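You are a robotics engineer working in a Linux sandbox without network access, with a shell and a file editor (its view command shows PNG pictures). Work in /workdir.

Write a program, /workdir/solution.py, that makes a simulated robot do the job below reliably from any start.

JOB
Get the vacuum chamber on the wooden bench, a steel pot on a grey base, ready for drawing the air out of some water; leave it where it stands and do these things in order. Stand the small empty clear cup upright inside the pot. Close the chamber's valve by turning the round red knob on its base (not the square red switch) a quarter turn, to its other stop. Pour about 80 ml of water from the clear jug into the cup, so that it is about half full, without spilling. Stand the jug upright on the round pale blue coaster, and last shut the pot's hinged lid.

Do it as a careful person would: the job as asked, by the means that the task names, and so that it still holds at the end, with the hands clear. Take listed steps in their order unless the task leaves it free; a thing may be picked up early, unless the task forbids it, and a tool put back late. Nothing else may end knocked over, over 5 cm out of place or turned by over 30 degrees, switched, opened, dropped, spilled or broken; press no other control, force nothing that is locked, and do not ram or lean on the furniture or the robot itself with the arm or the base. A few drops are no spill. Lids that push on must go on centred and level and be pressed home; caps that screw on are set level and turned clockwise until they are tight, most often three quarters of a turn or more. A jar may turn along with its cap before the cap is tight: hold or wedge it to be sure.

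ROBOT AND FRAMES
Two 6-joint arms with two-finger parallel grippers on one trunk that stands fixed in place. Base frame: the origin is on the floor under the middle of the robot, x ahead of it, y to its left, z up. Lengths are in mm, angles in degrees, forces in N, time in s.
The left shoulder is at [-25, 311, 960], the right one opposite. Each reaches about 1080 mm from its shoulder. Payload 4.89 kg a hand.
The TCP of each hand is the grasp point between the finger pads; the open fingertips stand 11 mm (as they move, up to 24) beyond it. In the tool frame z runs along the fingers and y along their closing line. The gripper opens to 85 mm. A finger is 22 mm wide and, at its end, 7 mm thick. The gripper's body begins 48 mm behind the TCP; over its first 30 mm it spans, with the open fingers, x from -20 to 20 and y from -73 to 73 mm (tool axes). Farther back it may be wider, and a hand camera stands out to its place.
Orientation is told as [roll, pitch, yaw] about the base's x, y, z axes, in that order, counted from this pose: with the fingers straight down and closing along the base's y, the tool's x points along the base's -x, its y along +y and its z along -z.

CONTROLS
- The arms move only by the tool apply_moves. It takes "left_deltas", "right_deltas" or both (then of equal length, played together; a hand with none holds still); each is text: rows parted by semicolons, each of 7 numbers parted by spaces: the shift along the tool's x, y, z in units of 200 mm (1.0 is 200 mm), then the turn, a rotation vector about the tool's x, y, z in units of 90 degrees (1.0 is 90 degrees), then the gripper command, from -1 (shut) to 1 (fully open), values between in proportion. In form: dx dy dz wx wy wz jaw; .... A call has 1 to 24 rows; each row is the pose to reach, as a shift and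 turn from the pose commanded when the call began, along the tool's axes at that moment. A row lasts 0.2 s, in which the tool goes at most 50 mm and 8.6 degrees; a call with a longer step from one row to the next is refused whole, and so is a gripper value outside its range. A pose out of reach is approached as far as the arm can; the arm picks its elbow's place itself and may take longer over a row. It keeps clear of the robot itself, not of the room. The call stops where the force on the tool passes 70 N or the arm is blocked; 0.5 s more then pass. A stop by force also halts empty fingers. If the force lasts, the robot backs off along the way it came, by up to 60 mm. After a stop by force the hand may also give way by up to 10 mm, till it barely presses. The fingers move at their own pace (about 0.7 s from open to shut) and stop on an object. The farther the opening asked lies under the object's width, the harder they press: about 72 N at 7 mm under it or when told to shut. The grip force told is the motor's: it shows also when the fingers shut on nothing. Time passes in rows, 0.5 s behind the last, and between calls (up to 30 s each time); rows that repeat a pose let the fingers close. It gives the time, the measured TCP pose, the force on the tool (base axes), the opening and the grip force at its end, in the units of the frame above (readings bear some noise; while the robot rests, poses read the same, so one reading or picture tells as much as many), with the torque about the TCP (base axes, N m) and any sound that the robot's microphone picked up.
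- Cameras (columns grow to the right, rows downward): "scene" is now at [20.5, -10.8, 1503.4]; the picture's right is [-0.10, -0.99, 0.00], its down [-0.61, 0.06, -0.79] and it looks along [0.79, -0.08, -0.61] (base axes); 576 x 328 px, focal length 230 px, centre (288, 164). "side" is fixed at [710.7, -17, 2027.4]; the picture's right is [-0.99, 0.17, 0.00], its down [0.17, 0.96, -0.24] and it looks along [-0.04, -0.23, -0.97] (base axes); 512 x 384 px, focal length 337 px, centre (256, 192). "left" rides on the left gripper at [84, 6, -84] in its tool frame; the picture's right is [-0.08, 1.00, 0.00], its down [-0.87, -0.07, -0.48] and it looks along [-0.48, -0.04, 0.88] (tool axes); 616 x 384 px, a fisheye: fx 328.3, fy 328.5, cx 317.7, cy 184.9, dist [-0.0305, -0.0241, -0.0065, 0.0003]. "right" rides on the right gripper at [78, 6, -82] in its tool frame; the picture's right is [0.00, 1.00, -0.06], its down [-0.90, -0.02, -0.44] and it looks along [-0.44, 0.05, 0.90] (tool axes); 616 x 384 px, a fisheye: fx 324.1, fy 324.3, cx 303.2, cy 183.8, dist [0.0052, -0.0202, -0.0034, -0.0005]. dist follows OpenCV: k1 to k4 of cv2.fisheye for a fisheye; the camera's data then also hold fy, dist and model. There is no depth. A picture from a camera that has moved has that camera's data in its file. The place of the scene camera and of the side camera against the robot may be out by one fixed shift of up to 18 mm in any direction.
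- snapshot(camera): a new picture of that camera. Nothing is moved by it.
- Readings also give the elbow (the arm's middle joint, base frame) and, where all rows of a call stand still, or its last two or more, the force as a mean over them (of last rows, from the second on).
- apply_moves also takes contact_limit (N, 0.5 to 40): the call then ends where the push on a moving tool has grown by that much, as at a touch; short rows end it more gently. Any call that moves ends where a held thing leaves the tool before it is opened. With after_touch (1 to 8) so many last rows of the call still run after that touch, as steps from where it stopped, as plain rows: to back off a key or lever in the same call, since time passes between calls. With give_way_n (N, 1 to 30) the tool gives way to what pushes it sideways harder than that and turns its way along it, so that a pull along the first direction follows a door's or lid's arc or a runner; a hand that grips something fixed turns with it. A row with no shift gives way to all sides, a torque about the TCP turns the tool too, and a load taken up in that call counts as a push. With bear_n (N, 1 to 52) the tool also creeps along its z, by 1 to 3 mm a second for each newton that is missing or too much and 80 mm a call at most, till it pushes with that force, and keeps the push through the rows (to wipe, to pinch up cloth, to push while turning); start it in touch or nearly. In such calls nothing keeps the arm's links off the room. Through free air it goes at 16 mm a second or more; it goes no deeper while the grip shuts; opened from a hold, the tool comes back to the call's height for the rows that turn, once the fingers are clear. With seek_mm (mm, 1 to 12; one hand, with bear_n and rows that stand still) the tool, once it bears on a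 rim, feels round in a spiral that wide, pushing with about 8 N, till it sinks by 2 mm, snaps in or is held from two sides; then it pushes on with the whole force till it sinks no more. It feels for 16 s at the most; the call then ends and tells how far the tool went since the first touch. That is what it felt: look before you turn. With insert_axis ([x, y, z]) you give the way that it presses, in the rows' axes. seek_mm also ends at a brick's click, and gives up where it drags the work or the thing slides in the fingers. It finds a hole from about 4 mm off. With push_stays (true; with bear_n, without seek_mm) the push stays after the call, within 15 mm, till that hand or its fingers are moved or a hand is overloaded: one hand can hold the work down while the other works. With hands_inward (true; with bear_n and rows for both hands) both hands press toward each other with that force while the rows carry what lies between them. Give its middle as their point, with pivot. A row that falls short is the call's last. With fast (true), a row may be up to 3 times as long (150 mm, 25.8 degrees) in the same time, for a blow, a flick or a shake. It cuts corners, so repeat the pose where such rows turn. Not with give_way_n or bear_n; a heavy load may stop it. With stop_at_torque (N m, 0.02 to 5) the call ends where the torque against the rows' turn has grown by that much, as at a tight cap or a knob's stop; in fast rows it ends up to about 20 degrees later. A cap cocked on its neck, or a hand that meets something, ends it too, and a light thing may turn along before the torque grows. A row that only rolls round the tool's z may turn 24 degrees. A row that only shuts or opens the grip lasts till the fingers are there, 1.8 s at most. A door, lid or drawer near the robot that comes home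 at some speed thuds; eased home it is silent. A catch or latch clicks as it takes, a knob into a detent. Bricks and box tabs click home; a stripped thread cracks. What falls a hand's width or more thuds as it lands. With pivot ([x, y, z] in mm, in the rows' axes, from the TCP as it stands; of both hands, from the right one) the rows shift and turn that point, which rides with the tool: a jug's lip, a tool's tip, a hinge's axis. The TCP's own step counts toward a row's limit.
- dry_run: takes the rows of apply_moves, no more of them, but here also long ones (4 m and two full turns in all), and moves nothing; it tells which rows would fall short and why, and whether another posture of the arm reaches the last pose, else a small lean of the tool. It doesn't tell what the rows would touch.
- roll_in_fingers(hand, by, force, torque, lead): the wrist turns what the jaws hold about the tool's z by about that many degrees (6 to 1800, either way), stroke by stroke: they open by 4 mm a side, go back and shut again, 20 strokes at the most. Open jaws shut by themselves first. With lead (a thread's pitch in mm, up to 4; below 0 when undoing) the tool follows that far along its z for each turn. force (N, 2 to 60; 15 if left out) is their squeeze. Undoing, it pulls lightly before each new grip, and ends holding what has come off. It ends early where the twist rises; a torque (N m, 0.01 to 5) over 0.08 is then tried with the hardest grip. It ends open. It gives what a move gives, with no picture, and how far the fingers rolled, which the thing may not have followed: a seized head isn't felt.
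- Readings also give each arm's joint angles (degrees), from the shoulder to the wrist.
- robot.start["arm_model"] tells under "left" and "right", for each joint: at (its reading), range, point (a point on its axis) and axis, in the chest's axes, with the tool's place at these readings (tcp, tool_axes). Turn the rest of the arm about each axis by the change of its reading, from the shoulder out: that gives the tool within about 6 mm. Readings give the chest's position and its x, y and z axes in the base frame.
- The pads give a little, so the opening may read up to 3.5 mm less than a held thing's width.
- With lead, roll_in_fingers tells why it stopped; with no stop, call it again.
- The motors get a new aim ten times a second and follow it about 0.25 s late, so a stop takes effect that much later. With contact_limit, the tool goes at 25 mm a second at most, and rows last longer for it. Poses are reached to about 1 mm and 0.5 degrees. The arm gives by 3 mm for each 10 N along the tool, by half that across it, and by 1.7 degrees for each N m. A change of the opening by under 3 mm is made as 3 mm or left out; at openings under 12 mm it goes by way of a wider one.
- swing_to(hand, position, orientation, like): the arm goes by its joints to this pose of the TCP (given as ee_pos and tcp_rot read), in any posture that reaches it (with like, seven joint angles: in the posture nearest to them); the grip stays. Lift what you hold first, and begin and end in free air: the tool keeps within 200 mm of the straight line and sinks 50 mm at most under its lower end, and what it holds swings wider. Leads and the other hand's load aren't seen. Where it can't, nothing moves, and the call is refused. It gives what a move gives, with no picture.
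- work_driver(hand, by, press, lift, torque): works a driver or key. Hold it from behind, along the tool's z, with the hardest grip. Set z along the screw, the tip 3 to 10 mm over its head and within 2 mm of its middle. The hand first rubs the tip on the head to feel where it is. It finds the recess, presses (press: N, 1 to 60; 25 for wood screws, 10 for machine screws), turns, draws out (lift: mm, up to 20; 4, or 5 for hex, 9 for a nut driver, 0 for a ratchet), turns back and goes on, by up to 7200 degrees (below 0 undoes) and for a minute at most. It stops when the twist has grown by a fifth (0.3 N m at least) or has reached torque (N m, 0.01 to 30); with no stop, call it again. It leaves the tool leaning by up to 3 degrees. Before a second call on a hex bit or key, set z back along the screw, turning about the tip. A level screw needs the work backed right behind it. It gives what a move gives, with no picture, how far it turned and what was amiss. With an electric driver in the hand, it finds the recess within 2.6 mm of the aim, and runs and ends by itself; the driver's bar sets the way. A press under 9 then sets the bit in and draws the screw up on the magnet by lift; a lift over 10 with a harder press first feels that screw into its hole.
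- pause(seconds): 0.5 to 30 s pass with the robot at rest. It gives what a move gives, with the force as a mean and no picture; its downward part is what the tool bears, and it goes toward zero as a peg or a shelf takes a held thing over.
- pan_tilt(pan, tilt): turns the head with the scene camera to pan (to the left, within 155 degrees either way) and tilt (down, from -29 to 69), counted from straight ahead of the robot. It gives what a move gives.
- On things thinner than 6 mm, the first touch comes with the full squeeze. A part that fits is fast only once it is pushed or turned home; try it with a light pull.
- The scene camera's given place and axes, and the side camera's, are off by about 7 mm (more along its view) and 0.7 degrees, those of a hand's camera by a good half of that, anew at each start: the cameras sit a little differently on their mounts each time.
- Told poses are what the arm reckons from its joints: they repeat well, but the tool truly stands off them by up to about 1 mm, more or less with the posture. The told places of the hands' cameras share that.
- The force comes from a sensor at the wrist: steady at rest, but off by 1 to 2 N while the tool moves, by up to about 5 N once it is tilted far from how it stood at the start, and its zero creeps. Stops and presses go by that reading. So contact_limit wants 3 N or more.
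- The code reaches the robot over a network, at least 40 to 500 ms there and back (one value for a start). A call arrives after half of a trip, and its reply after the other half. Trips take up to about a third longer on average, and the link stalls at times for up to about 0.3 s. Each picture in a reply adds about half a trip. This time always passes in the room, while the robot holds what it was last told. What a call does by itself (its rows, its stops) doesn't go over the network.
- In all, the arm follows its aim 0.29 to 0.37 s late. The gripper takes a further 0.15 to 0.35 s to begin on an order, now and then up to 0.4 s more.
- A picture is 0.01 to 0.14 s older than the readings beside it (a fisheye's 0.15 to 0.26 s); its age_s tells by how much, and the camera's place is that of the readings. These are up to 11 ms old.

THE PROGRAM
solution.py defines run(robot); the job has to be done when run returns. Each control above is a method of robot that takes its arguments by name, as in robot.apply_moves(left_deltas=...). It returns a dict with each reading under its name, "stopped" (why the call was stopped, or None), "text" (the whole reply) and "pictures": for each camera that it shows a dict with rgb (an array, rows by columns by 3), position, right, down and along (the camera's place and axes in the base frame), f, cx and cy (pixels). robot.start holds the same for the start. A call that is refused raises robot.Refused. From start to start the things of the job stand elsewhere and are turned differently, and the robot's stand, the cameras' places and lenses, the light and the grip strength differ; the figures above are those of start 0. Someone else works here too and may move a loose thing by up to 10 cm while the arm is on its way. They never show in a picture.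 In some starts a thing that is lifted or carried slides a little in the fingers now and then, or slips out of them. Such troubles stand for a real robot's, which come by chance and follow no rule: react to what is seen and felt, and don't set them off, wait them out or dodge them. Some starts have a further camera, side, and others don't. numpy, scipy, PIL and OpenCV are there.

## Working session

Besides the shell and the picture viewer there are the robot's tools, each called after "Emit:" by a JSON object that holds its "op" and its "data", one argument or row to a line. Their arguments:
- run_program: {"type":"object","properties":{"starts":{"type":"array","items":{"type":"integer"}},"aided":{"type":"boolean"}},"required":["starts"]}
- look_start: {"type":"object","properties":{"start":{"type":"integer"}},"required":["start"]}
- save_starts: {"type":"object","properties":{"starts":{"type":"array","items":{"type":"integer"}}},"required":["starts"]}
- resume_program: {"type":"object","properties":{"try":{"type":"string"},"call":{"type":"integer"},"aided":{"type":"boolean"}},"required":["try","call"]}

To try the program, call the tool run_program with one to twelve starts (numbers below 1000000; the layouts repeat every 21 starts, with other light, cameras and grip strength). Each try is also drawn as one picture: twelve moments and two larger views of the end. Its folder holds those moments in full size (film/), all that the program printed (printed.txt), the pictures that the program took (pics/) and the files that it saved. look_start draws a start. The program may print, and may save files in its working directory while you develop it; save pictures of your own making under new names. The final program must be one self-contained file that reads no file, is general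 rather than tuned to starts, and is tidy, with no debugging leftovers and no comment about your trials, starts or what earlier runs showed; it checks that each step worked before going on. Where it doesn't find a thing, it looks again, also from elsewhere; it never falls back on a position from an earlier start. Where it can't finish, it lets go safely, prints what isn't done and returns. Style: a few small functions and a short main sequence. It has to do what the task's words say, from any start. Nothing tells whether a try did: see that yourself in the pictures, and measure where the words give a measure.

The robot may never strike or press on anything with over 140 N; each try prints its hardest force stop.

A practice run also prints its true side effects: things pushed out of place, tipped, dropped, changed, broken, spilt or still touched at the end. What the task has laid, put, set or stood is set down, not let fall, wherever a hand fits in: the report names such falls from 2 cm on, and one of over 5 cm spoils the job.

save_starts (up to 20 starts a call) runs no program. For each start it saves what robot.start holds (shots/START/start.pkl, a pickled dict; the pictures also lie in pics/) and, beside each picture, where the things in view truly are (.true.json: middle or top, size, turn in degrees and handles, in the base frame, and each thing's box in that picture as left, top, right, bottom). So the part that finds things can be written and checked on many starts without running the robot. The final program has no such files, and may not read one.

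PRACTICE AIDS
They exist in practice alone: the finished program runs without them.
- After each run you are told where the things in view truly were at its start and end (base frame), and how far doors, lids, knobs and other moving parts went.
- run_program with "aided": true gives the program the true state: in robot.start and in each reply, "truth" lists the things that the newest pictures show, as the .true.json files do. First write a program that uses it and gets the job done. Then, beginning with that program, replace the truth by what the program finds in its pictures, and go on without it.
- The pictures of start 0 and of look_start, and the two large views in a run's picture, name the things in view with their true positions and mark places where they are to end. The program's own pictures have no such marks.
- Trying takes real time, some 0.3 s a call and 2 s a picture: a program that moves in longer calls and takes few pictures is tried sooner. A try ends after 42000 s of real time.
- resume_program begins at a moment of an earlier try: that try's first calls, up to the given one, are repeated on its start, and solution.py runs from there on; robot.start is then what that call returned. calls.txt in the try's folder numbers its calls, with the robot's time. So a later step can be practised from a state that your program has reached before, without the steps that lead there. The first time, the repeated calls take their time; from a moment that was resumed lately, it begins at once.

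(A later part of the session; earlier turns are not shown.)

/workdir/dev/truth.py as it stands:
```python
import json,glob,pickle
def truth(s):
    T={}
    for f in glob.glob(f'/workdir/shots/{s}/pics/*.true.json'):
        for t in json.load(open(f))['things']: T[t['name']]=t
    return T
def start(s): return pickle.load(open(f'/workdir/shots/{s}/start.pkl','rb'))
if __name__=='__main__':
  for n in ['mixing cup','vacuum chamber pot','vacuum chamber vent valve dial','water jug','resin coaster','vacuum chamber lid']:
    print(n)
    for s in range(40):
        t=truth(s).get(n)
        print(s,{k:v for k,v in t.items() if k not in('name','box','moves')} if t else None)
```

```bash
cd /workdir && cat src/30_sight.py
```

```text
# ---------------------------------------------------------------- sight

def lens(picture, angle):
    """How far from the picture's centre, in focal lengths, a ray at this angle to the camera's axis falls."""
    if picture.get('model') == 'fisheye':
        return angle * np.polyval([*picture['dist'][::-1], 1], angle ** 2)
    return np.tan(angle)


def project(picture, points):
    x, y, z = ((points - picture['position']) @ picture[axis] for axis in ('right', 'down', 'along'))
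    aside = np.hypot(x, y) + 1e-9
    scale = lens(picture, np.minimum(np.arctan2(aside, z), 1.35)) / aside
    return np.stack([picture['cx'] - 0.5 + picture['f'] * x * scale,
                     picture['cy'] - 0.5 + picture.get('fy', picture['f']) * y * scale], -1)


def on_plane(picture, pixels, height):
    """Where the pixels' rays meet the level plane at this height."""
    flat = (pixels + 0.5 - [picture['cx'], picture['cy']]) / [picture['f'], picture.get('fy', picture['f'])]
    angles, aside = np.linspace(0, 1.3, 400), np.linalg.norm(flat, axis=-1, keepdims=True) + 1e-9
    slope = np.tan(np.interp(aside, lens(picture, angles), angles)) / aside
    rays = flat * slope @ np.array([picture['right'], picture['down']]) + picture['along']
    return picture['position'] + rays * (height - picture['position'][2]) / rays[..., 2:]


def colours(picture, pixels):
    """The logarithms of red, green and blue at a grid of pixels; NaN outside the picture."""
    if 'log' not in picture:
        picture['log'] = cv2.GaussianBlur(np.log(picture['rgb'] + np.float32(12)), (0, 0), 0.6)
    return cv2.remap(picture['log'], np.float32(pixels), None, cv2.INTER_LINEAR, borderValue=[np.nan] * 3)


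@dataclass
class Outline:
    """A level loop on a thing, and how it shows: at which offsets outward of it a tone is high and low."""
    points: np.ndarray
    tone: tuple
    clear: float
    high: tuple
    low: tuple

    def distance(self, picture, frame):
        return np.linalg.norm(spot(frame, self.points[0] * Z) - picture['position'])

    def contrast(self, tone_at):
        high, low = ([tone_at(offset) for offset in offsets] for offsets in (self.high, self.low))
        return np.nan_to_num(np.min(high, axis=0) - np.max(low, axis=0)) / self.clear

    def across(self, picture, frame, offsets):
        """The loop's pixels, their outward directions, and the contrast at these offsets from each of them."""
        def tone_at(more):
            return colours(picture, pixels[:, None] + (offsets + more)[:, None] * outward[:, None]) @ self.tone

        pixels = project(picture, spot(frame, self.points))
        zoom = max(1, 200 / self.distance(picture, frame))
        outward = unit(np.roll(pixels, -1, 0) - np.roll(pixels, 1, 0))[:, ::-1] * [-zoom, zoom]
        return pixels, outward, self.contrast(tone_at)

    def match(self, picture, frame, play=0.4):
        """How well the picture shows each point of the loop at this frame: 1 at best."""
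        return np.clip(self.across(picture, frame, np.linspace(-play, play, 5))[2].max(1), -0.3, 1)

    def candidates(self, picture, frame, reach, count=6):
        """The frames within reach, on the same level, where the picture is most like the loop's round part."""
        def tone_at(more):
            i, j = np.rint(margin + way * (radius / cell + more)).astype(int)
            return plan[i:i + size, j:j + size]

        radius = np.median(np.hypot(*self.points[:, :2].T))
        cell = 1.2 * self.distance(picture, frame) / picture['f']
        margin, size = int(radius / cell) + 8, 2 * int(reach / cell) + 1
        ticks = (np.arange(size + 2 * margin) - size // 2 - margin) * cell
        grid = np.stack(np.meshgrid(ticks, ticks, self.points[:1, 2], indexing='ij'), -1)[:, :, 0]
        plan, score = colours(picture, project(picture, spot(frame, grid))) @ np.float32(self.tone), 0
        for way in circle(1, 0, 48)[:, :2]:
            score += np.clip(self.contrast(tone_at), -0.5, 1.2)
        peaks = np.argwhere((score == maximum_filter(score, 21)) & (score > 0))
        peaks = sorted(peaks, key=lambda peak: -score[tuple(peak)])[:count]
        return [frame @ shift([*(peak - size // 2) * cell, 0]) for peak in peaks]

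    def fit(self, picture, frame, leeway, spans=(10, 6, 4, 2)):
        """Moves the frame until the loop lies on its picture. leeway: its likely shifts and turns, by its own axes."""
        def moved(change):
            return frame @ shift(middle + change[:3] * leeway[:3]) @ turn(change[3:] * leeway[3:], 1) @ shift(-middle)

        def misfit(change):
            off = ((project(picture, spot(moved(change), self.points)) - pixels) * outward).sum(1) / (outward ** 2).sum(1)
            return np.r_[(off - offsets[contrast.argmax(1)]) * np.clip(contrast.max(1), 0, 1), change]

        middle, change = self.points[0] * Z, np.zeros(6)
        for span in spans:
            offsets = np.linspace(-span, span, 41)
            pixels, outward, contrast = self.across(picture, moved(change), offsets)
            change = least_squares(misfit, change, loss='cauchy', f_scale=span / 4).x
        return moved(change)

    def find(self, picture, frame, reach, leeway, angles=(0,), needed=0.55):
        """The frame near this one at which the loop shows best, if it shows well enough anywhere."""
        def match(frame):
            return self.match(picture, frame).mean()

        frames = [self.fit(picture, max((place @ turn(Z, angle) for angle in angles),
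                                        key=lambda turned: self.match(picture, turned, 2).mean()), leeway)
                  for place in (self.candidates(picture, frame, reach) if reach else [frame])]
        return max((frame for frame in frames if match(frame) > needed), key=match, default=None)


SPOUT = 11.2 * np.exp(-(np.fft.fftfreq(72, 1 / 360) / 19.5) ** 2)
POT_RIM = Outline(circle(76.3, 149.6), (0, 1, 0), 0.25, high=(1.6,), low=(-1.6,))
CUP_RIM = Outline(circle(33.2, CUP_TOP), (-0.2, 0, 1), 0.12, high=(-1.6,), low=(1.6, 3.5))
JUG_RIM = Outline(circle(39 + SPOUT, JUG_TOP + 1), (0.5, 0.5, 0), 0.15, high=(-3, 3), low=(0,))
COASTER_EDGE = Outline(circle(45.4, COASTER_TOP), (-0.5, 0, 1), 0.2, high=(-4, -1.6), low=(1.6, 4))


def red_spots(picture, height):
    """The middles of the red patches in the picture, taken to lie at this height, and the patches' widths."""
    redness = cv2.GaussianBlur(np.log(picture['rgb'] + 25.0) @ [1, -1.7, 0.7], (0, 0), 0.8)
    _, _, sizes, middles = cv2.connectedComponentsWithStats(np.uint8(redness > np.median(redness) + 0.22))
    places = on_plane(picture, middles[1:], height)
    return zip(places, np.sqrt(sizes[1:, 4]) * np.linalg.norm(places - picture['position'], axis=1) / picture['f'])


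def find_chamber(picture):
    """Looks for two red spots, as far apart as knob and switch, with a pale gauge between and a grey body behind."""
    def likeness(frame):
        gauge, base, rim, bench = colours(picture, project(picture, spot(frame, [
            circle(4, 25, 12) - 112 * X, circle(88, 50, 12), circle(55, POT_TOP, 12),
            np.linspace([-150, -100, 0], [-150, 100, 0], 12)])))
        greyer = (np.median(bench, axis=0) - np.r_[base, rim]) @ [1, 0, -1]
        return np.nan_to_num(np.clip(greyer / 0.25, 0, 1).mean() * np.clip((gauge.mean() - base.mean()) / 0.1, 0.5, 1))

    spots = [place for place, width in red_spots(picture, USUAL_BENCH + KNOB[2]) if 6 < width < 40]
    frames = [shift(knob) @ turn(Z, bearing(switch - knob) - bearing(SWITCH - KNOB)) @ shift(-KNOB)
              for knob, switch in product(spots, spots) if 118 < np.linalg.norm(switch - knob) < 156]
    return max((frame for frame in frames if likeness(frame) > 0.75), key=likeness, default=None)


def find_knob(picture, chamber):
    """The chamber's frame, turned so that the knob lies where it is seen."""
    patch = KNOB + 4.3 * X
    for place, width in red_spots(picture, chamber[2, 3] + KNOB[2]):
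        turned = chamber @ turn(Z, bearing(spot(np.linalg.inv(chamber), place)) - bearing(patch))
        if 14 < width < 30 and np.linalg.norm(spot(turned, patch) - place) < 7 and turned[:, 0] @ chamber[:, 0] > 0.97:
            return turned
    return None


def find_rim(picture, chamber):
    for height in (0, 12, -12, 25, -25):
        if (frame := POT_RIM.find(picture, chamber @ shift(height * Z), 90, [30, 30, 30, 0, 0, 0], needed=0.8)) is not None:
            return frame
    return None


def find_cup(picture, frame, reach):
    return CUP_RIM.find(picture, frame, reach, [20, 20, 0, 0, 0, 0], needed=0.62)


def find_coaster(picture, frame, reach):
    return COASTER_EDGE.find(picture, frame, reach, [20, 20, 0, 0, 0, 0])


def find_jug(picture, frame, reach):
    """From near by, the spout must be seen as well, as it tells where the handle is."""
    if not reach:
        return JUG_RIM.find(picture, frame, 0, [3, 3, 1, 0, 0, 0.5], needed=0.45)
    frame = JUG_RIM.find(picture, frame, reach, [20, 20, 3, 0, 0, 20], range(0, 360, 10))
    if frame is None or reach > NEAR or JUG_RIM.match(picture, frame)[SPOUT > 3].mean() > 0.75:
        return frame
    return None


def water_in_cup(picture, cup):
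    """The millilitres in the cup, by the height at which the water's blue-green edge lies on its far wall."""
    def contrast(radius, level):
        edge = Outline(circle(radius - 0.8, level), (-1, 0.6, 0.4), 0.05, high=(0,), low=(4,))
        return edge.across(picture, cup, np.zeros(1))[2][far_wall].mean()

    cup = CUP_RIM.fit(picture, cup, [5, 5, 0, 0, 0, 0], spans=(5, 3, 2))
    if CUP_RIM.match(picture, cup).mean() < 0.5:
        raise Failed('the cup is not seen under the jug')
    far_wall = circle(1, 0) @ cup[:3, :3].T @ unit((cup[:3, 3] - picture['position']) * [1, 1, 0]) > 0.5
    levels = np.arange(1.5, 68, 0.5)
    radii = np.interp(levels, [1.5, CUP_TOP], [23.4, 30.8])
    contrasts = list(map(contrast, radii, levels))
    return np.pi * (radii[:np.argmax(contrasts)] ** 2).sum() * 0.5 / 1000 if max(contrasts) > 0.55 else 0.0
```

```bash
cd /workdir && cat src/40_hand.py
```

```text
# ---------------------------------------------------------------- the robot at the bench

@dataclass(eq=False)
class Thing:
    """A loose thing: how to see it, on which side of the chamber to look first, its shape, and how to handle it."""
    name: str
    find: Callable
    side: int
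    top: float
    balls: np.ndarray
    weight: float = 0.0
    grip_gap: float = 0.0
    release_gap: float = OPEN
    pace: dict = None
    frame: np.ndarray = None


class Hand:
    """One arm, with its gripper and its camera. While it has a load, grip is the tool's pose in the load's frame."""

    def __init__(self, robot, name, side):
        self.robot, self.name, self.side, self.reply = robot, name, side, robot.start
        self.gap, self.camera_error = OPEN, np.zeros(3)
        self.load, self.grip, self.way_back, self.way_out = None, None, [], []
        self.rest = arm_at(side, [REST_JOINTS])[0][0]
        self.at_rest = cluster(robot_balls(side, [REST_JOINTS], self.gap))

    def reading(self, key):
        return np.array(self.reply[f'{self.name}_{key}'])

    @property
    def pose(self):
        pose = shift(self.reading('ee_pos'))
        pose[:3, :3] = Rotation.from_euler('xyz', self.reading('tcp_rot'), degrees=True).as_matrix() * [-1, 1, -1]
        return pose

    @property
    def held_frame(self):
        return self.pose @ np.linalg.inv(self.grip)

    def joints(self, *poses):
        return joints_for(self.side, np.array(poses))

    def effort(self, goal):
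        """The largest turn that a joint has to make to reach the goal."""
        return np.abs(np.diff(self.joints(self.pose, goal), axis=0)).max()

    def move(self, *way, stride=44, swivel=7.5, **limits):
        """Goes through the poses. Tells whether one of the limits ended the move; any other stop is a failure."""
        steps = stepped([self.pose, *way], stride, swivel)
        for part in np.array_split(steps, -(-len(steps) // 20)):
            rows = np.linalg.inv(self.pose) @ part
            rows = np.c_[rows[:, :3, 3] / 200, Rotation.from_matrix(rows[:, :3, :3]).as_rotvec(degrees=True) / 90]
            text = ';'.join(' '.join(f'{value:.5f}' for value in [*row, self.gap / 42.5 - 1]) for row in rows)
            self.reply = self.robot.apply_moves(**{f'{self.name}_deltas': text}, **limits)
            stopped = self.reply['stopped']
            if stopped and limits and 'left the tool' not in stopped:
                return True
            if stopped or between(self.pose, part[-1]) > 25:
                raise Failed(stopped or f'the {self.name} hand fell short of its aim')
        return False

    def set_gap(self, gap):
        self.gap = gap
        self.move(self.pose)

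    def holds(self):
        return self.reading('grasp_force') > 8 and self.reading('finger_gap') > max(self.gap + 1, 8)

    def picture(self):
        picture = self.robot.snapshot(camera=self.name)['pictures'][self.name]
        return {**picture, 'position': picture['position'] - self.pose[:3, :3] @ self.camera_error}

    def approach(self, thing, way_in):
        """Goes in, with a look from the first two poses. Backs out again if the thing is no longer where it was."""
        passed = []
        for pose in way_in[1:]:
            passed.append(self.pose)
            seen = thing.find(self.picture(), thing.frame, 0) if len(passed) <= 2 else thing.frame
            if seen is None or between(seen, thing.frame) > 8:
                break
            thing.frame = seen
            if self.move(seen @ pose, stride=5, swivel=4, contact_limit=6) and between(self.pose, seen @ pose) > 5:
                break
        else:
            return True
        self.move(*passed[::-1], stride=15)
        return False

    def grasp(self, thing, way_in):
        self.set_gap(thing.grip_gap)
        self.load, self.grip = thing, np.linalg.inv(thing.frame) @ self.pose
        self.way_back, self.way_out = [thing.frame], way_in[[-2, -3]]
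        if not self.holds():
            raise Failed(f'the fingers missed the {thing.name}')

    def check_load(self):
        if not self.holds():
            raise Failed(f'the {self.load.name} has left the fingers')

    def carry(self, frames):
        """Leads the load gently through the frames, and notes the way back."""
        caught = self.move(*frames @ self.grip, **self.load.pace)
        self.way_back[:0] = frames[:between(frames @ self.grip, self.pose).argmin() + 1][::-1]
        self.load.frame = self.held_frame
        self.check_load()
        if caught:
            raise Failed(f'the {self.load.name} caught on something')

    def set_down(self, frame):
        """Lowers the load to the frame until it is borne, and lets go of it."""
        if not self.move(shift(-18 * Z) @ frame @ self.grip, stride=1.6, contact_limit=self.load.weight + 5):
            raise Failed(f'nothing bears the {self.load.name} where it should stand')
        self.release(frame)

    def release(self, frame):
        """Opens, and draws back from the load standing at the frame the way that the fingers came in."""
        load, self.load = self.load, None
        load.frame = frame
        self.set_gap(load.release_gap)
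        self.move(*frame @ self.way_out, stride=5)


class Bench:
    """The robot and what it knows of the things in front of it."""

    def __init__(self, robot):
        self.robot, self.hands = robot, [Hand(robot, 'left', -1), Hand(robot, 'right', 1)]
        self.chamber, self.knob_turned, self.dry_tilt, self.filled = None, 0, DRY_TILT, False
        self.cup = Thing('cup', find_cup, -1, CUP_TOP, np.array([[0, 0, 42, 34.0]]),
                         grip_gap=60, release_gap=71, pace=dict(stride=15, swivel=5.5))
        self.jug = Thing('jug', find_jug, 1, JUG_TOP, np.r_[np.c_[circle(33, 21, 8), [15] * 8], JUG_BALLS], weight=8,
                         grip_gap=66, pace=dict(stride=5, swivel=2.6, contact_limit=18))
        self.coaster = Thing('coaster', find_coaster, 1, COASTER_TOP, np.array([[0, 0, 0, COASTER_TOP]]))

    def other(self, hand):
        return self.hands[hand is self.hands[0]]

    def obstacles(self, hand, but=None):
        """What the hand has to keep clear of while the other one rests. It stays high over the bench's back part."""
        def at(x, y=0):
            return self.chamber @ shift([x, y, 0])

        things = [thing for thing in (self.cup, self.jug, self.coaster) if thing.frame is not None]
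        back = max([110] + [(np.linalg.inv(at(0)) @ thing.frame)[0, 3] + 85 for thing in things if thing.side > 0])
        robot = [block(shift(-40 * X), 1600, radius=35), cluster(HEAD_BALL), self.other(hand).at_rest]
        room = [block(at(0), 0, 9000, 9000), block(at(960), 2000, 1000, 9000), block(at(800), 250, 1000, 9000),
                block(at(back + 500, 700), 280, 1000, 1000)]
        chamber = [block(at(-5), 50, 210, 200), block(at(0), POT_TOP, radius=POT_RADIUS, hollow=True)]
        if but != 'lid':
            chamber += [block(at(102), 305, 26, 176), block(at(102), 335, 26, 110)]
        return robot + room + chamber + [cluster(moved_balls(t.frame, t.balls)) for t in things if t is not but]

    def travel(self, hand, goal, alone=True):
        """Brings an empty hand to the goal by its joints, drawing the arm in and up as far as is needed."""
        other = self.other(hand)
        if alone and between(other.pose, other.rest) > 10:
            self.travel(other, other.rest, alone=False)
        obstacles = self.obstacles(hand) + [cluster(robot_balls(other.side, other.joints(other.pose), other.gap))]
        hand.move(*first(routes(hand.side, hand.pose, goal, obstacles, hand.gap, slack=20), 'get there'))

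    def views(self, hands, point, distances, slants, headings=COMPASS, rolls=range(-180, 180, 45)):
        """Hands and poses that see the point freely, from a direction within the slants. The easiest come first."""
        def pose(distance, heading, lean, roll):
            return shift(point) @ pointing(heading, lean) @ turn(Z, roll) @ shift(-CAMERA - distance * SIGHT)

        def cost(hand, distance, *angles):
            goal = pose(distance, *angles)
            slant = np.degrees(np.arccos(-goal[2, :3] @ SIGHT))
            if not slants[0] <= slant <= slants[1]:
                return np.inf
            line_of_sight = np.array([[*CAMERA + far * SIGHT, far / 7] for far in range(40, distance - 85, 25)])
            return (strain(hand.side, [goal], obstacles[hand], OPEN, line_of_sight)
                    + hand.effort(goal) / 500 + distance / 300 + slant / 100)

        obstacles = {hand: self.obstacles(hand) for hand in hands}
        return [(hand, pose(*rest)) for hand, *rest in ranked(cost, hands, distances, headings, (0, 15, 30, 45), rolls)]

    def look(self, hand, pose):
        hand.gap = OPEN
        self.travel(hand, pose)
        return hand.picture()

    def sight(self, thing, frame, reach, tries=3, slant=42):
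        """Looks for the thing round the frame, from one side after another until it is seen. Gives its frame or None."""
        views = self.views(self.hands, spot(frame, thing.top * Z), [350] if reach > NEAR else [210, 290], (0, slant))
        if not views:
            return None
        while (seen := thing.find(self.look(*views[0]), frame, reach)) is None:
            views = [view for view in views if between(view[1] @ shift(CAMERA), views[0][1] @ shift(CAMERA)) > 70]
            if not views or not (tries := tries - 1):
                return None
        thing.frame = seen
        return seen

    def locate(self, thing):
        """Finds a loose thing on the bench: where it was last seen, else anywhere along it."""
        places = [self.chamber @ shift([x, thing.side * y, 0]) for x, y in SEARCH_PLACES]
        if thing.frame is not None:
            places.insert(0, shift([*thing.frame[:2, 3], self.chamber[2, 3]]) @ turn(Z, bearing(thing.frame[:, 0])))
        for place in places:
            if self.sight(thing, place, FAR, tries=1) is not None and self.sight(thing, thing.frame, NEAR) is not None:
                return
        raise Failed(f'the {thing.name} is nowhere to be seen standing upright')

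    def take(self, thing, plan):
        """Grips the thing. plan gives a hand and its way in, and perhaps more; all that is passed on."""
        for _ in range(4):
            hand, way_in, *rest = plan()
            hand.gap = OPEN
            self.travel(hand, thing.frame @ way_in[0])
            if hand.approach(thing, way_in):
                hand.grasp(thing, way_in)
                return hand, way_in, *rest
            self.locate(thing)
        raise Failed(f'the {thing.name} does not stay where it is seen')

    def put_back(self, hand):
        """Sets a load down where it is if it hangs just over the bare bench, else where it was taken."""
        stand = shift((self.chamber - hand.held_frame)[2, 3] * Z) @ hand.held_frame
        if between(stand, hand.held_frame) > 28 or hand.load is self.jug and between(stand, self.coaster.frame) < 95:
            stand = hand.way_back[-1]
            hand.carry(np.array([*hand.way_back[:-1], shift(14 * Z) @ stand]))
        hand.set_down(stand)

    def clear_hands(self):
        """Puts back whatever is held, backs off and brings both arms to rest."""
        for hand in sorted(self.hands, key=Hand.holds) if self.chamber is not None else []:
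            if hand.load and hand.holds():
                self.put_back(hand)
            elif hand.load:
                hand.release(hand.held_frame)
            elif hand.holds():
                hand.set_gap(30)
            if between(hand.pose, hand.rest) > 10:
                backed = shift(40 * Z) @ hand.pose @ shift(-50 * Z)
                if strain(hand.side, [hand.pose, backed], [], hand.gap, slack=5) < np.inf:
                    hand.move(backed, stride=20)
                self.travel(hand, hand.rest, alone=False)
```

```bash
cd /workdir && cat src/50_steps.py
```

```text
# ---------------------------------------------------------------- the steps

def spot_chamber(bench):
    """Finds the chamber roughly with the head's camera."""
    picture = bench.robot.snapshot(camera='scene')['pictures']['scene']
    for pan, tilt in [(0, 45), (30, 45), (-30, 45), (0, 62), (60, 45), (-60, 45), (0, 30)]:
        bench.chamber = find_chamber(picture)
        if bench.chamber is not None:
            return
        bench.robot.pan_tilt(pan=pan, tilt=tilt)
        picture = bench.robot.snapshot(camera='scene')['pictures']['scene']
    raise Failed('the chamber is nowhere to be seen')


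def touch_rim(bench):
    """The height of the bench, by a light touch on the pot's rim."""
    def pose(heading, height):
        return bench.chamber @ shift([-POT_RADIUS, 0, POT_TOP + FINGERTIPS + height]) @ pointing(heading, 0)

    def cost(hand, heading):
        return strain(hand.side, [pose(heading, 70), pose(heading, 0)], bench.obstacles(hand), NARROW)

    hand, heading = first(ranked(cost, bench.hands, (0, 15, -15)), "touch the pot's rim")
    hand.gap = NARROW
    bench.travel(hand, pose(heading, 70))
    hand.move(pose(heading, 16), stride=12)
    if not hand.move(pose(heading, -14), stride=1.2, contact_limit=4):
        raise Failed("the pot's rim is not felt")
    height = hand.pose[2, 3] - FINGERTIPS - POT_TOP
    hand.move(pose(heading, 70), stride=20)
    return height


def measure_chamber(bench):
    """Sees the pot's rim with each hand turned several ways, and touches it. That gives its place and how far each
    hand's camera sits from where it is told to be."""
    def solve():
        middle, *errors = np.linalg.lstsq(np.vstack(rows), np.concatenate(seen), rcond=None)[0].reshape(3, 3)
        bench.chamber = shift(middle - bench.chamber[:3, 3]) @ bench.chamber
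        bench.hands[0].camera_error, bench.hands[1].camera_error = errors

    rows, seen = [np.eye(9)[3:] / 10], [np.zeros(6)]
    for hand, roll in product(bench.hands, (-110, 0, 110)):
        rim, hand.camera_error = spot(bench.chamber, POT_TOP * Z), np.zeros(3)
        outward = bearing(rim - SHOULDER * [1, hand.side, 1])
        views = bench.views([hand], rim, [220, 270], (25, 55), outward + np.arange(-30, 31, 15), [roll])
        chamber = find_rim(bench.look(*views[0]), bench.chamber) if views else None
        if chamber is not None:
            bench.chamber = chamber
            rows.append(np.hstack([np.eye(3)] + [hand.pose[:3, :3] * (hand is which) for which in bench.hands]))
            seen.append(chamber[:3, 3])
    if len(seen) < 5:
        raise Failed("the pot's rim is not seen well enough")
    solve()
    rows.append(5 * np.eye(9)[2])
    seen.append([5 * touch_rim(bench)])
    solve()


def survey(bench):
    spot_chamber(bench)
    measure_chamber(bench)
    bench.locate(bench.jug)


def cup_way(bench, grip, swing):
    """The cup's frames from its stand to just over the pot's floor, with the knuckles in the middle of the pot."""
    here, there = bench.cup.frame, bench.chamber @ turn(Z, swing) @ shift(34 * grip[:3, 2] * [1, 1, 0])
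    return np.array([here, shift(190 * Z) @ here, shift(190 * Z) @ there, shift((POT_FLOOR + 18) * Z) @ there])


def plan_cup(bench):
    def way_in(heading, lean):
        return np.array([shift(CUP_GRIP * Z) @ pointing(heading, lean) @ shift(-back * Z) for back in (100, 42, 0)])

    def cost(hand, heading, lean, swing):
        way, obstacles = way_in(heading, lean), bench.obstacles(hand, but=cup)
        return (strain(hand.side, cup.frame @ way, obstacles, OPEN) + abs(lean) / 40 + abs(swing) / 900
                + strain(hand.side, cup_way(bench, way[-1], swing) @ way[-1], obstacles, cup.release_gap,
                         moved_balls(np.linalg.inv(way[-1]), cup.balls)))

    cup = bench.cup
    options = ranked(cost, bench.hands, COMPASS, (0, 12, -12, 22, -22, 32), (0, 45, -45, 90, -90))
    hand, heading, lean, swing = first(options, 'bring the cup into the pot')
    return hand, way_in(heading, lean), swing


def stand_cup(bench):
    """Brings the cup into the pot, unless it is there already, and sees that it stands upright in it."""
    cup = bench.cup
    if cup.frame is None or np.hypot(*(cup.frame - bench.chamber)[:2, 3]) > POT_RADIUS:
        bench.locate(cup)
        hand, way_in, swing = bench.take(cup, lambda: plan_cup(bench))
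        frames = cup_way(bench, way_in[-1], swing)
        hand.carry(frames[1:])
        hand.set_down(shift(-18 * Z) @ frames[-1])
    if bench.sight(cup, bench.chamber @ shift(POT_FLOOR * Z), 40, slant=25) is None:
        raise Failed('the cup is not seen upright in the pot')


def knob_pose(bench, lean, twist, back=0):
    return bench.chamber @ shift(KNOB - 10 * X) @ turn(X, twist) @ pointing(0, lean) @ shift(-(16 + back) * Z)


def close_valve(bench):
    """Turns the knob anticlockwise, stroke by stroke, until its stop is felt."""
    def cost(hand, lean, middle):
        way = [knob_pose(bench, lean, middle + twist, back) for twist, back in [(0, 90), (0, 0), (20, 0), (-20, 0)]]
        return strain(hand.side, way, bench.obstacles(hand), 30) + abs(lean - 30) / 200 + abs(middle) / 50

    hand, lean, middle = first(ranked(cost, bench.hands, (15, 20, 25, 30, 35, 40, 50), (0, 10, -10)), 'reach the knob')
    bench.travel(hand, knob_pose(bench, lean, middle, 90))
    for back in (90, 60, 120):
        hand.move(knob_pose(bench, lean, middle, back))
        chamber = find_knob(hand.picture(), bench.chamber)
        if chamber is not None:
            break
    else:
        raise Failed('the knob is not seen')
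    bench.chamber, hand.gap = chamber, 30
    hand.move(knob_pose(bench, lean, middle, 30), stride=15)
    if hand.move(knob_pose(bench, lean, middle), stride=4, contact_limit=7):
        raise Failed('the fingers met something on their way to the knob')
    for _ in range(5):
        hand.move(*[knob_pose(bench, lean, middle + twist) for twist in (0, 10, 20)])
        hand.set_gap(16)
        if not hand.holds():
            raise Failed('the fingers missed the knob')
        start = hand.pose
        stiff = hand.move(*[knob_pose(bench, lean, middle + twist) for twist in range(15, -21, -5)],
                          swivel=2.1, stop_at_torque=0.25)
        bench.knob_turned += np.degrees(np.arccos(np.clip(start[:3, 1] @ hand.pose[:3, 1], -1, 1)))
        if stiff and bench.knob_turned > 85:
            break
        hand.set_gap(30)
    else:
        raise Failed("the knob's stop is not felt")
    axle = bench.chamber @ shift(KNOB)
    hand.set_gap(19)
    hand.move(axle @ turn(X, -4) @ np.linalg.inv(axle) @ hand.pose, swivel=1)
    hand.set_gap(30)
    hand.move(hand.pose @ shift(-40 * Z), knob_pose(bench, lean, middle, 90), stride=25)


def jug_way_in(stations, heading, lean):
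    """The tool's poses in the jug's frame, from two looks at its rim to the grip."""
    looking = pointing(0, min(lean, 15))
    views = [shift(JUG_TOP * Z) @ looking @ shift(-CAMERA - 190 * SIGHT), shift([-35, 0, JUG_TOP + 30]) @ looking]
    return turn(Z, heading) @ (views + [shift([-far, 0, high]) @ pointing(0, lean) for far, high in stations])


def grip_strain(bench, hand, way_in, stand):
    """The strain of gripping or leaving the jug at a stand, where it also has to be clear of the resting arm."""
    balls = moved_balls(stand, bench.jug.balls)
    crowding = np.exp((balls[:, 3] - hand.at_rest(balls[:, :3])).max() / 10)
    return crowding + strain(hand.side, stand @ way_in, bench.obstacles(hand, but=bench.jug), OPEN)


def jug_strain(bench, hand, way_in, frames):
    """The strain of gripping the jug where the frames begin, and of carrying it through them."""
    gripping = grip_strain(bench, hand, way_in, frames[0])
    if gripping == np.inf:
        return gripping
    obstacles, load = bench.obstacles(hand, but=bench.jug), moved_balls(np.linalg.inv(way_in[-1]), bench.jug.balls)
    length = between(frames[1:] @ way_in[2], frames[:-1] @ way_in[2]).sum()
    return gripping + strain(hand.side, frames @ way_in[-1], obstacles, OPEN, load) + length / 1500


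def tilted_jug(bench, heading, tilt):
    """The jug with its lip over the cup, as low as the pot's rim allows."""
    frame = bench.cup.frame @ turn(Z, heading) @ shift(-LIP_SHORT * X)
    to_rim = POT_RADIUS + (frame - bench.chamber)[:3, 3] @ frame[:3, 0]
    height = POT_TOP - POT_FLOOR + 28 + to_rim / np.tan(np.radians(tilt))
    return frame @ shift(height * Z) @ turn(Y, tilt) @ shift(-LIP)


def peeking_jug(bench, grip, heading):
    """The tilted jug, raised and rolled so that the camera of the hand that holds it sees past it into the cup."""
    side = np.sign(grip[1, 2])
    aim = turn(Z, heading + 15 * side) @ turn(Y, CARRY_TILT) @ turn(Z, -22 * side)
    return bench.cup.frame @ shift(45 * Z) @ aim @ shift(-spot(grip, CAMERA + PEEK * [1, -side, 1]))


def low_way(stand, goal, angle):
    """The jug's frames from its stand to the goal's place, while it turns by the angle."""
    return np.array([shift((goal - stand)[:3, 3] * part) @ stand @ turn(Z, angle * part) for part in np.linspace(0, 1, 13)])


def jug_way(bench, stand, entry, heading):
    """The jug's frames from a stand to the pot. It goes low and upright to the chamber's side, comes in tilted with
    its spout at the entry angle, and swings round the cup to the heading."""
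    stand_here = np.linalg.inv(bench.chamber) @ stand
    beside = bench.chamber @ shift(BESIDE * [1, np.sign(stand_here[1, 3]), 1])
    low = shift(30 * Z) @ low_way(stand, beside, wrapped(entry - bearing(stand_here[:, 0])))
    high = shift(40 * Z) @ [tilted_jug(bench, swing, CARRY_TILT) for swing in np.linspace(entry, heading, 7)]
    aside = (spot(low[-1], 85 * Z) - spot(high[0], 85 * Z)) * [1, 1, 0]
    return np.array([stand, shift(14 * Z) @ stand, *low, shift(aside) @ high[0], *high, shift(-40 * Z) @ high[-1]])


def way_from_pot(bench, hand, way_in, course):
    """The jug's frames from the pot onto the coaster, or back to its stand if the grip doesn't allow that."""
    def frames(facing):
        return jug_way(bench, bench.coaster.frame @ shift(COASTER_TOP * Z) @ turn(Z, facing), *course)

    options = ranked(lambda facing: jug_strain(bench, hand, way_in, frames(facing)), range(0, 360, 10))
    return (frames(*options[0]) if options else jug_way(bench, bench.jug.frame, *course))[::-1]


def pour_plans(bench, stand):
    """Each plan is a hand, its way in, and the jug's course: its entry angle and its heading."""
    def course(heading, late):
        return heading - late * wrapped(heading + bearing(bench.chamber[:, 0]) - bearing(stand[:, 0])), heading

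    def cost(grip, heading, late):
        hand, way_in = grips[grip]
        frames = [*jug_way(bench, stand, *course(heading, late)), peeking_jug(bench, way_in[-1], heading),
                  *[tilted_jug(bench, heading, tilt) for tilt in np.linspace(CARRY_TILT, LAST_TILT, 4)]]
        return jug_strain(bench, hand, way_in, np.array(frames))

    grips = [(hand, jug_way_in(THROUGH_LOOP, side, POUR_LEAN)) for hand in bench.hands for side in (90, -90)]
    grips = [grip for grip in grips if grip_strain(bench, *grip, stand) < np.inf]
    for grip, heading, late in ranked(cost, range(len(grips)), range(-110, 111, 10), (0, 0.5, 1)):
        yield *grips[grip], course(heading, late)


def moving_plans(bench, place, angles):
    """Each plan is a hand, its way in from above, and the jug's frames to the place, turning by one of the angles."""
    def frames(angle):
        way = low_way(bench.jug.frame, place, angle)
        return np.array([way[0], *shift(19 * Z) @ way, way[-1]])

    def cost(hand, heading, lean, angle):
        way_in, way = jug_way_in(FROM_ABOVE, heading, lean), frames(angle)
        return jug_strain(bench, hand, way_in, way) + grip_strain(bench, hand, way_in, way[-1]) + abs(lean) / 50

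    for hand, heading, lean, angle in ranked(cost, bench.hands, (0, 20, -20, 180, 150, -150), (0, 15, -15), angles):
        yield hand, jug_way_in(FROM_ABOVE, heading, lean), frames(angle)


def turning_plans(bench):
    """Plans that turn the jug, on the spot if that will do, so that a hand can take it for pouring."""
    jug = bench.jug.frame
    places = [low_way(jug, bench.chamber @ shift(stand), 0)[-1] for stand in JUG_STANDS]
    places = sorted((place for place in places if between(place, bench.coaster.frame) > 105), key=partial(between, jug))
    for place, leeway, angle in product([jug, *places], (12, 5), sorted(range(-180, 181, 10), key=abs)):
        if all(any(pour_plans(bench, place @ turn(Z, angle + error))) for error in (0, -leeway, leeway)):
            yield from moving_plans(bench, place, [angle])


def move_jug(bench, plans):
    """Moves the upright jug just over the bench, feeling after each stretch that the hand still bears it."""
    hand, _, frames = bench.take(bench.jug, lambda: first(plans(), 'move the jug'))
    frames, unloaded = bench.jug.frame @ np.linalg.inv(frames[0]) @ frames, hand.reading('force')[2]
    for stretch in np.array_split(frames[1:-1], 7):
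        hand.carry(stretch)
        if unloaded - hand.reading('force')[2] < bench.jug.weight / 3:
            raise Failed('the jug has slid down in the fingers')
    hand.set_down(frames[-1])
    bench.locate(bench.jug)


def check_jug(hand, play):
    """The fingers come closer together as the round jug gets out toward their tips."""
    if hand.reading('finger_gap') < JUG_WIDTH - play:
        raise Failed('the jug sits too far out in the fingers')


def fill_cup(bench, hand, heading):
    """Tips the jug a little farther each time and looks into the cup in between, until the cup holds enough."""
    def missing():
        hand.move(peeking_jug(bench, hand.grip, heading) @ hand.grip, stride=7, swivel=3)
        picture = hand.picture()
        hand.move(tilted_jug(bench, heading, CARRY_TILT) @ hand.grip, stride=7, swivel=3)
        return WANTED_ML - water_in_cup(picture, bench.cup.frame)

    def tip(start, end):
        hand.move(*[tilted_jug(bench, heading, angle) @ hand.grip for angle in np.linspace(start, end, 5)], swivel=1.5)

    tilt = bench.dry_tilt
    while (lack := missing()) > CLOSE_ML:
        check_jug(hand, play=3.5)
        tilt += np.clip(lack / ML_PER_DEGREE, 0.5, 2.5)
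        if tilt > LAST_TILT + 8:
            raise Failed(f'{lack:.0f} ml are still missing with the jug tipped all the way')
        bench.dry_tilt = tilt - 4
        tip(CARRY_TILT, tilt)
        bench.robot.pause(seconds=2.5)
        tip(tilt, CARRY_TILT)
    bench.filled = True


def pour_water(bench):
    """Fills the cup half, and brings the jug to the coaster in the same grip."""
    jug = bench.jug
    if bench.filled:
        return
    for thing in (bench.coaster, jug):
        bench.locate(thing)
    if not any(pour_plans(bench, jug.frame)):
        move_jug(bench, lambda: turning_plans(bench))
    hand, way_in, course = bench.take(jug, lambda: first(pour_plans(bench, jug.frame), 'pour from the jug'))
    there, back = jug_way(bench, jug.frame, *course), way_from_pot(bench, hand, way_in, course)
    check_jug(hand, play=1.8)
    hand.carry(there[1:])
    fill_cup(bench, hand, heading=course[1])
    hand.carry(back[1:-1])
    hand.set_down(back[-1])


def stand_jug(bench):
    """Sees that the jug stands on the coaster, and sets it there if it doesn't."""
    def goal():
        return bench.coaster.frame @ shift(COASTER_TOP * Z)

    bench.locate(bench.jug)
    for _ in range(3):
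        if between(bench.jug.frame, goal()) < 14 and bench.jug.frame[2, 3] > goal()[2, 3] - 4:
            return
        bench.sight(bench.coaster, bench.coaster.frame, NEAR)
        move_jug(bench, lambda: moving_plans(bench, goal(), range(-90, 91, 30)))
    raise Failed('the jug does not stay on the coaster')


def shut_lid(bench):
    """Hooks the fingertips behind the lid's top edge, leads it down, and presses it home by its handle."""
    def arc(heading, lean, on_lid, on_tool, openings):
        places = [spot(shift(HINGE) @ turn(Y, opening), on_lid) for opening in openings]
        return [bench.chamber @ shift(place) @ pointing(heading, lean) @ shift(-np.array(on_tool)) for place in places]

    def leading(*aim):
        way = arc(*aim, LID_EDGE, [11, 0, FINGERTIPS], range(106, 9, -6))
        return [shift(45 * Z) @ way[0], *way, way[-1] @ shift(-55 * Z)]

    def cost(hand, heading, lean):
        return strain(hand.side, leading(heading, lean), bench.obstacles(hand, 'lid'), NARROW) + abs(heading) / 50 + lean / 100

    hand, *aim = first(ranked(cost, bench.hands, (0, 15, -15, 30, -30), (25, 35, 45)), 'reach the lid')
    above, behind, *down = leading(*aim)
    over, shut, beyond = arc(*aim, LID_HANDLE, [0, 0, 28.5], (16, 0, -4))
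    hand.gap = NARROW
    bench.travel(hand, above)
    if hand.move(behind, stride=5, contact_limit=6):
        raise Failed('the fingers met something on their way behind the lid')
    hand.move(*down, over, stride=10)
    for force in (8, 20, 40):
        if hand.move(beyond, stride=2.5, contact_limit=force) and (hand.pose - shut)[2, 3] < 4:
            return
    raise Failed('the lid is not felt lying on the rim')


def attempt(bench, step, tries=4):
    """Does a step, beginning anew with clear hands after a mishap. Tells whether it was done."""
    for failures in range(tries):
        try:
            if failures:
                bench.clear_hands()
            step(bench)
            return True
        except (Failed, bench.robot.Refused) as mishap:
            print(f'{step.__name__}: {mishap}')
    return False


def run(robot):
    bench = Bench(robot)
    steps = [survey, stand_cup, close_valve, pour_water, stand_jug, shut_lid]
    while steps and attempt(bench, steps[0]):
        steps.pop(0)
    attempt(bench, Bench.clear_hands)
    print('Not done: ' + ', '.join(step.__name__.replace('_', ' ') for step in steps) if steps else 'All done.')
```

```bash
cd /workdir && cat dev/mock.py && cat dev/mk.sh && cat dev/log.py && cat dev/sub.py && cat dev/lg.sh && nproc && ls runs | tail -20
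```

```text
"""Kinematic stand-in for the robot: checks the planner on all layouts."""
import sys,time; sys.path.insert(0,'/workdir/dev')
from truth import truth,start
import glob
for f in sorted(glob.glob('/workdir/src/[1245]*.py')): exec(compile(open(f).read(),f,'exec'))
def frames(s):
    T=truth(s); z=T['mixing cup']['foot_top_z'][0]; a=T['vacuum chamber pot']['yaw']+90
    fr=lambda p,a: shift([p[0],p[1],z])@turn(Z,a)
    return dict(chamber=fr(T['vacuum chamber pot']['top'],a),cup=fr(T['mixing cup']['centre'],a),jug=fr(T['water jug']['centre'],T['water jug']['yaw']+180)@shift(19.2*X),coaster=fr(T['resin coaster']['centre'],a))
class Robot:
    class Refused(Exception): pass
    def __init__(s,n):
        s.start=start(n); s.r=dict(s.start); s.t=0; s.P={h:Hand(s,h,1).pose for h in('left','right')}; s.held=None; s.worst=(99,'')
    def apply_moves(s,**k):
        h='left' if 'left_deltas' in k else 'right'; rows=np.array([r.split() for r in k[h+'_deltas'].split(';')],float); P0=s.P[h]
        D=shift(rows[-1,:3]*200); D[:3,:3]=Rotation.from_rotvec(rows[-1,3:6]*90,degrees=True).as_matrix(); P=s.P[h]=P0@D
        if k.get('contact_limit')==8: P=s.P[h]=sys._getframe(2).f_locals['shut']
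        gap=(rows[-1,6]+1)*42.5; s.t+=.2*len(rows)+.9; fn=sys._getframe(2).f_code.co_name; g={60:65,16:20.5,66:82.5}.get(round(gap))
        name={60:'cup',66:'jug'}.get(round(gap))
        if name and not s.held: s.held=(h,name,np.linalg.inv(P)@W[name])
        if s.held and s.held[0]==h:
            if name: W[name]=P@s.held[2]
            else: W[s.held[1]][2,3]=W['chamber'][2,3]; s.held=None
        if fn=='travel':
            L=sys._getframe(2).f_locals; way=sys._getframe(1).f_locals['part']; b=robot_balls(L['hand'].side,joints_for(L['hand'].side,way),gap)
            c=[(d(b[...,:3])-b[...,3]).min() for d in L['obstacles']]; s.worst=min(s.worst,(round(min(c)),f'{np.argmin(c)} {sys._getframe(3).f_code.co_name}'))
        s.r={**s.r,h+'_ee_pos':P[:3,3].copy(),h+'_tcp_rot':Rotation.from_matrix(P[:3,:3]*[-1,1,-1]).as_euler('xyz',degrees=True),h+'_finger_gap':g or gap,h+'_grasp_force':30 if g else 0,h+'_force':[0,0,-9*(fn=='carry')],
             'stopped':'touch' if 'stop_at_torque' in k or (fn=='set_down' and 'contact_limit' in k) or k.get('contact_limit') in(4,8) else None}
        return s.r
    def pause(s,seconds): s.t+=seconds; return s.r
    def snapshot(s,camera): s.t+=1; return {'pictures':{camera:{'position':np.zeros(3)}}}
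def finder(n):
    def f(p,g,reach):
        F=W[n].copy(); F[2,3]=g[2,3] if n!='jug' else W['chamber'][2,3]+8*(between(W['jug'],W['coaster'])<40)
        if n!='jug': F[:3,:3]=g[:3,:3]
        return F if between(F,g)<(reach or 8) else None
    return f
find_cup,find_jug,find_coaster=map(finder,('cup','jug','coaster'))
find_chamber=lambda p:W['chamber'].copy(); find_rim=lambda p,r:W['chamber'].copy(); find_held_jug=lambda p,f:f; find_knob=lambda p,c:c
def fill_cup(b,h,heading): g=h.grip; b.filled=True; LOG.append('=> %s%s h %d turned %d moved %d peek %d'%(h.name[0],'+-'[int(g[1,2]<0)],heading,bearing((np.linalg.inv(J0)@h.way_back[-1])[:,0]),between(J0,h.way_back[-1]),between(h.pose,peeking_jug(b,g,heading)@g)))
_touch=touch_rim
def touch_rim(b): _touch(b); return W['chamber'][2,3]
_ranked=ranked
def ranked(cost,*ch):
    r=_ranked(cost,*ch); fn=sys._getframe(1).f_code.co_name
    if fn=='pour_plans' and sys._getframe(2).f_code.co_name=='first': LOG.append('late %s (%.1f/%d)'%(r[0][2],cost(*r[0]),len(r)) if r else 'NONE')
    elif not r and fn not in('routes','pour_plans','moving_plans') and sys._getframe(2).f_code.co_name!='pourings': LOG.append('no '+fn+'<'+sys._getframe(2).f_code.co_name)
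    return r
attempt.__defaults__=(1,)
if __name__=='__main__':
  for s in eval(sys.argv[1]):
    W=frames(s%21); LOG=[]; r=Robot(s%21); t=time.time(); rng=np.random.default_rng(s)
    if s>=100:
        A,B=frames(rng.integers(21)),frames(rng.choice([6,11,12,15]) if s%3==0 else rng.integers(21)); C=shift([*rng.uniform(-60,60,2),0])@B['chamber']@turn(Z,rng.uniform(-8,8)); C[0,3]=np.clip(C[0,3],360,850)
        W={k:C@np.linalg.inv(A['chamber'])@F for k,F in A.items()}; W['jug']=W['jug']@turn(Z,rng.uniform(0,360)); LOG.append(f'pot@{C[:2,3].round()}/{bearing(C[:,0]):.0f} cup{W["cup"][:2,3].round()} jug{W["jug"][:2,3].round()}/{bearing(W["jug"][:,0]):.0f}')
    if 21<=s<100 or s>=100 and s%4==0:
        n=rng.choice(['cup','jug','jug','coaster'])
        while 1:
            F=shift(spot(turn(Z,rng.uniform(0,360)),rng.uniform(50,100)*X))@W[n]@turn(Z,rng.uniform(-30,30)*(n=='jug')); l=(np.linalg.inv(W['chamber'])@F)[:3,3]
            if l[0]>-120 and abs(l[1])>150+30*(n=='jug') and (n=='cup' or between(F,W['jug' if n=='coaster' else 'coaster'])>105): break
        W[n]=F; LOG.append(f'{n}@{l[:2].round()}')
    print=lambda *a:LOG.extend(a); J0=W['jug'].copy()
    try: run(r)
    except Failed as e: LOG.append('FAILED '+str(e))
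    del print; LOG=list(dict.fromkeys(LOG))
    print(s,'t',round(r.t),'cpu',round(time.time()-t),r.worst,*LOG,flush=True)
#!/bin/bash
cd /workdir; (python3 dev/mock.py "range($1,$2,2)" > dev/o1.txt 2>&1 &  python3 dev/mock.py "range($1+1,$2,2)" > dev/o2.txt 2>&1; wait); sort -n dev/o1.txt dev/o2.txt | sed 's/ All done.//; s/plan_c://g; s/pour_p://g'| cut -c1-330


# ================= development logging
import pickle, sys, traceback, time
DEV = dict(T={}, pics=[], t=0)
def true_frames():
    T = DEV['T']
    if 'mixing cup' not in T: return {}
    z = T['vacuum chamber pot']['top'][2] - 56; a = T['vacuum chamber pot']['yaw'] + 90
    fr = lambda p, dz, a: shift([p[0], p[1], p[2] - dz]) @ turn(Z, a)
    return dict(chamber=fr(T['vacuum chamber pot']['top'], 56, a), cup=fr(T['mixing cup']['centre'], 35, a),
                jug=fr(T['water jug']['centre'], 84, T['water jug']['yaw'] + 180) @ shift(19.2*X), coaster=fr(T['resin coaster']['centre'], 4, a))
class Spy:
    def __init__(s, robot):
        s.r, s.start, s.Refused, s.was = robot, robot.start, robot.Refused, {}; s.note(robot.start); s.f = open('log.txt', 'w'); s.n = 0
    def note(s, rep):
        out = ''
        for t in rep.get('truth', []):
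            DEV['T'][t['name']] = t
            if t['name'] in ('mixing cup', 'water jug', 'resin coaster', 'vacuum chamber vent valve dial', 'vacuum chamber lid'):
                v = t['now'] if 'now' in t else ([int(x) for x in t['centre']], t['yaw'], t.get('tilt'))
                if s.was.get(t['name']) != v: out += f" {t['name'].split()[-1]}={v}"
                s.was[t['name']] = v
        return out
    def __getattr__(s, name):
        def call(**k):
            t0 = time.time(); rep = getattr(s.r, name)(**k); ch = s.note(rep); s.n += 1
            st = [f.name for f in traceback.extract_stack() if f.name not in ('call', 'move', 'attempt', '<lambda>')]; st = '>'.join(st[len(st) - st[::-1].index('run'):])
            h = 'left' if 'left_deltas' in k else 'right' if 'right_deltas' in k else None; DEV['t'] = rep.get('time', DEV['t'])
            line = f"{s.n} t={DEV['t']} ({time.time() - t0:.0f}s) {st} {name if not h else h[0]} { {a: b for a, b in k.items() if 'deltas' not in a} or ''}"
            if h: line += f" {rep[h + '_ee_pos']} {rep[h + '_tcp_rot']} F{rep[h + '_force']} gap {rep[h + '_finger_gap']}/{rep[h + '_grasp_force']}"
            if name == 'pause': line += f" {rep.get('left_mean force')} {rep.get('right_mean force')}"
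            extra = {a: str(v)[:90] for a, v in rep.items() if not a.startswith(('left_', 'right_', 'chest', 'head', 'left joints', 'right joints')) and a not in ('text', 'time', 'stopped', 'truth', 'pictures')}
            print(line, (extra or '') if name != 'snapshot' else f"pic{len(DEV['pics'])}", ch, file=s.f, flush=True)
            if name == 'snapshot':
                hands = {x.name: x.pose for x in DEV['bench'].hands}
                DEV['pics'].append({**rep['pictures'][k['camera']], 'cam': k['camera'], 'tag': st, 'true': true_frames(), 'truth': dict(DEV['T']), 'pose': hands, 'errors': {x.name: x.camera_error for x in DEV['bench'].hands}})
            return rep
        return call
def stub(n):
    def f(p, g, reach):
        F = true_frames()[n]
        if n != 'jug': F[:3, :3] = g[:3, :3]
        return F if between(F, g) < reach and DEV['T'][{'cup': 'mixing cup', 'jug': 'water jug', 'coaster': 'resin coaster'}[n]].get('tilt', 0) < 10 else None
    return f
def spied(name, f):
    def g(picture, *a):
        t0 = time.time(); r = f(picture, *a); DEV['pics'][-1].setdefault('calls', []).append((name, a, r))
        v = r if np.ndim(r) < 2 else np.r_[r[:3, 3], bearing(r[:, 0])]
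        O = dict(cup=CUP_RIM, jug=JUG_RIM, coaster=COASTER_EDGE, rim=POT_RIM).get(name.split('_')[-1])
        if O and np.ndim(r) == 2: v = np.r_[v, round(100 * O.match(picture, r).mean())]
        print('   ', name, None if v is None else np.round(v, 1).tolist(), f'{time.time() - t0:.1f}s', file=DEV['spy'].f, flush=True); return r
    return g
_run, _init = run, Bench.__init__
def _spy_init(self, robot): _init(self, robot); DEV['bench'] = self
Bench.__init__ = _spy_init
def run(robot):
    G = globals()
    for n in ('find_cup', 'find_jug', 'find_coaster', 'find_chamber', 'find_rim', 'find_knob', 'water_in_cup'): G[n] = spied(n, G[n])
    DEV['spy'] = Spy(robot)
    try: _run(DEV['spy'])
    finally: pickle.dump(DEV['pics'], open('pics.pkl', 'wb')); print('camera errors', [h.camera_error.round(1).tolist() for h in DEV['bench'].hands])
attempt.__defaults__ = (2,)
_locate = Bench.locate
def _dev_locate(self, thing):
    if DEV['T'].get('water jug', {}).get('tilt', 0) > 40: raise RuntimeError('jug tipped')
    _locate(self, thing)
Bench.locate = _dev_locate
def sub(f,*pairs):
    s=open(f).read()
    for a,b in pairs:
        assert a in s,(f,a); s=s.replace(a,b)
    open(f,'w').write(s)
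def swap(f,a,b,new):
    s=open(f).read(); i=s.index(a); j=s.index(b,i) if b else len(s)
    open(f,'w').write(s[:i]+new+s[j:])
#!/bin/bash
# lg.sh run from to
awk -v a=$2 -v b=$3 '/^[0-9]/{n=$1} n>=a+0 && n<=b+0' runs/$1/log.txt | grep -v " snapshot .*pic[0-9]* *$" | sed "s/'stopped in row \([0-9]*\) ([a-z]* hand)': /STOP\1 /; s/the force on the tool changed by as much as was asked[^}]*/touch/; s/{'camera': //; s/'contact_limit': /cl/; s/ ([0-9]*s)//; s/\.[0-9]\([],]\)/\1/g; s/, /,/g; s/pour_water>//; s/  */ /g" | cut -c1-${4:-200} | head -${5:-60}
2
020_start29
021_start16
021_start18
022_start14
022_start19
022_start20
022_start35
022_start36
022_start38
022_start39
022_start48
023_start19
023_start20
023_start43
023_start47
023_start50
023_start53
023_start54
023_start58
024_start47
```

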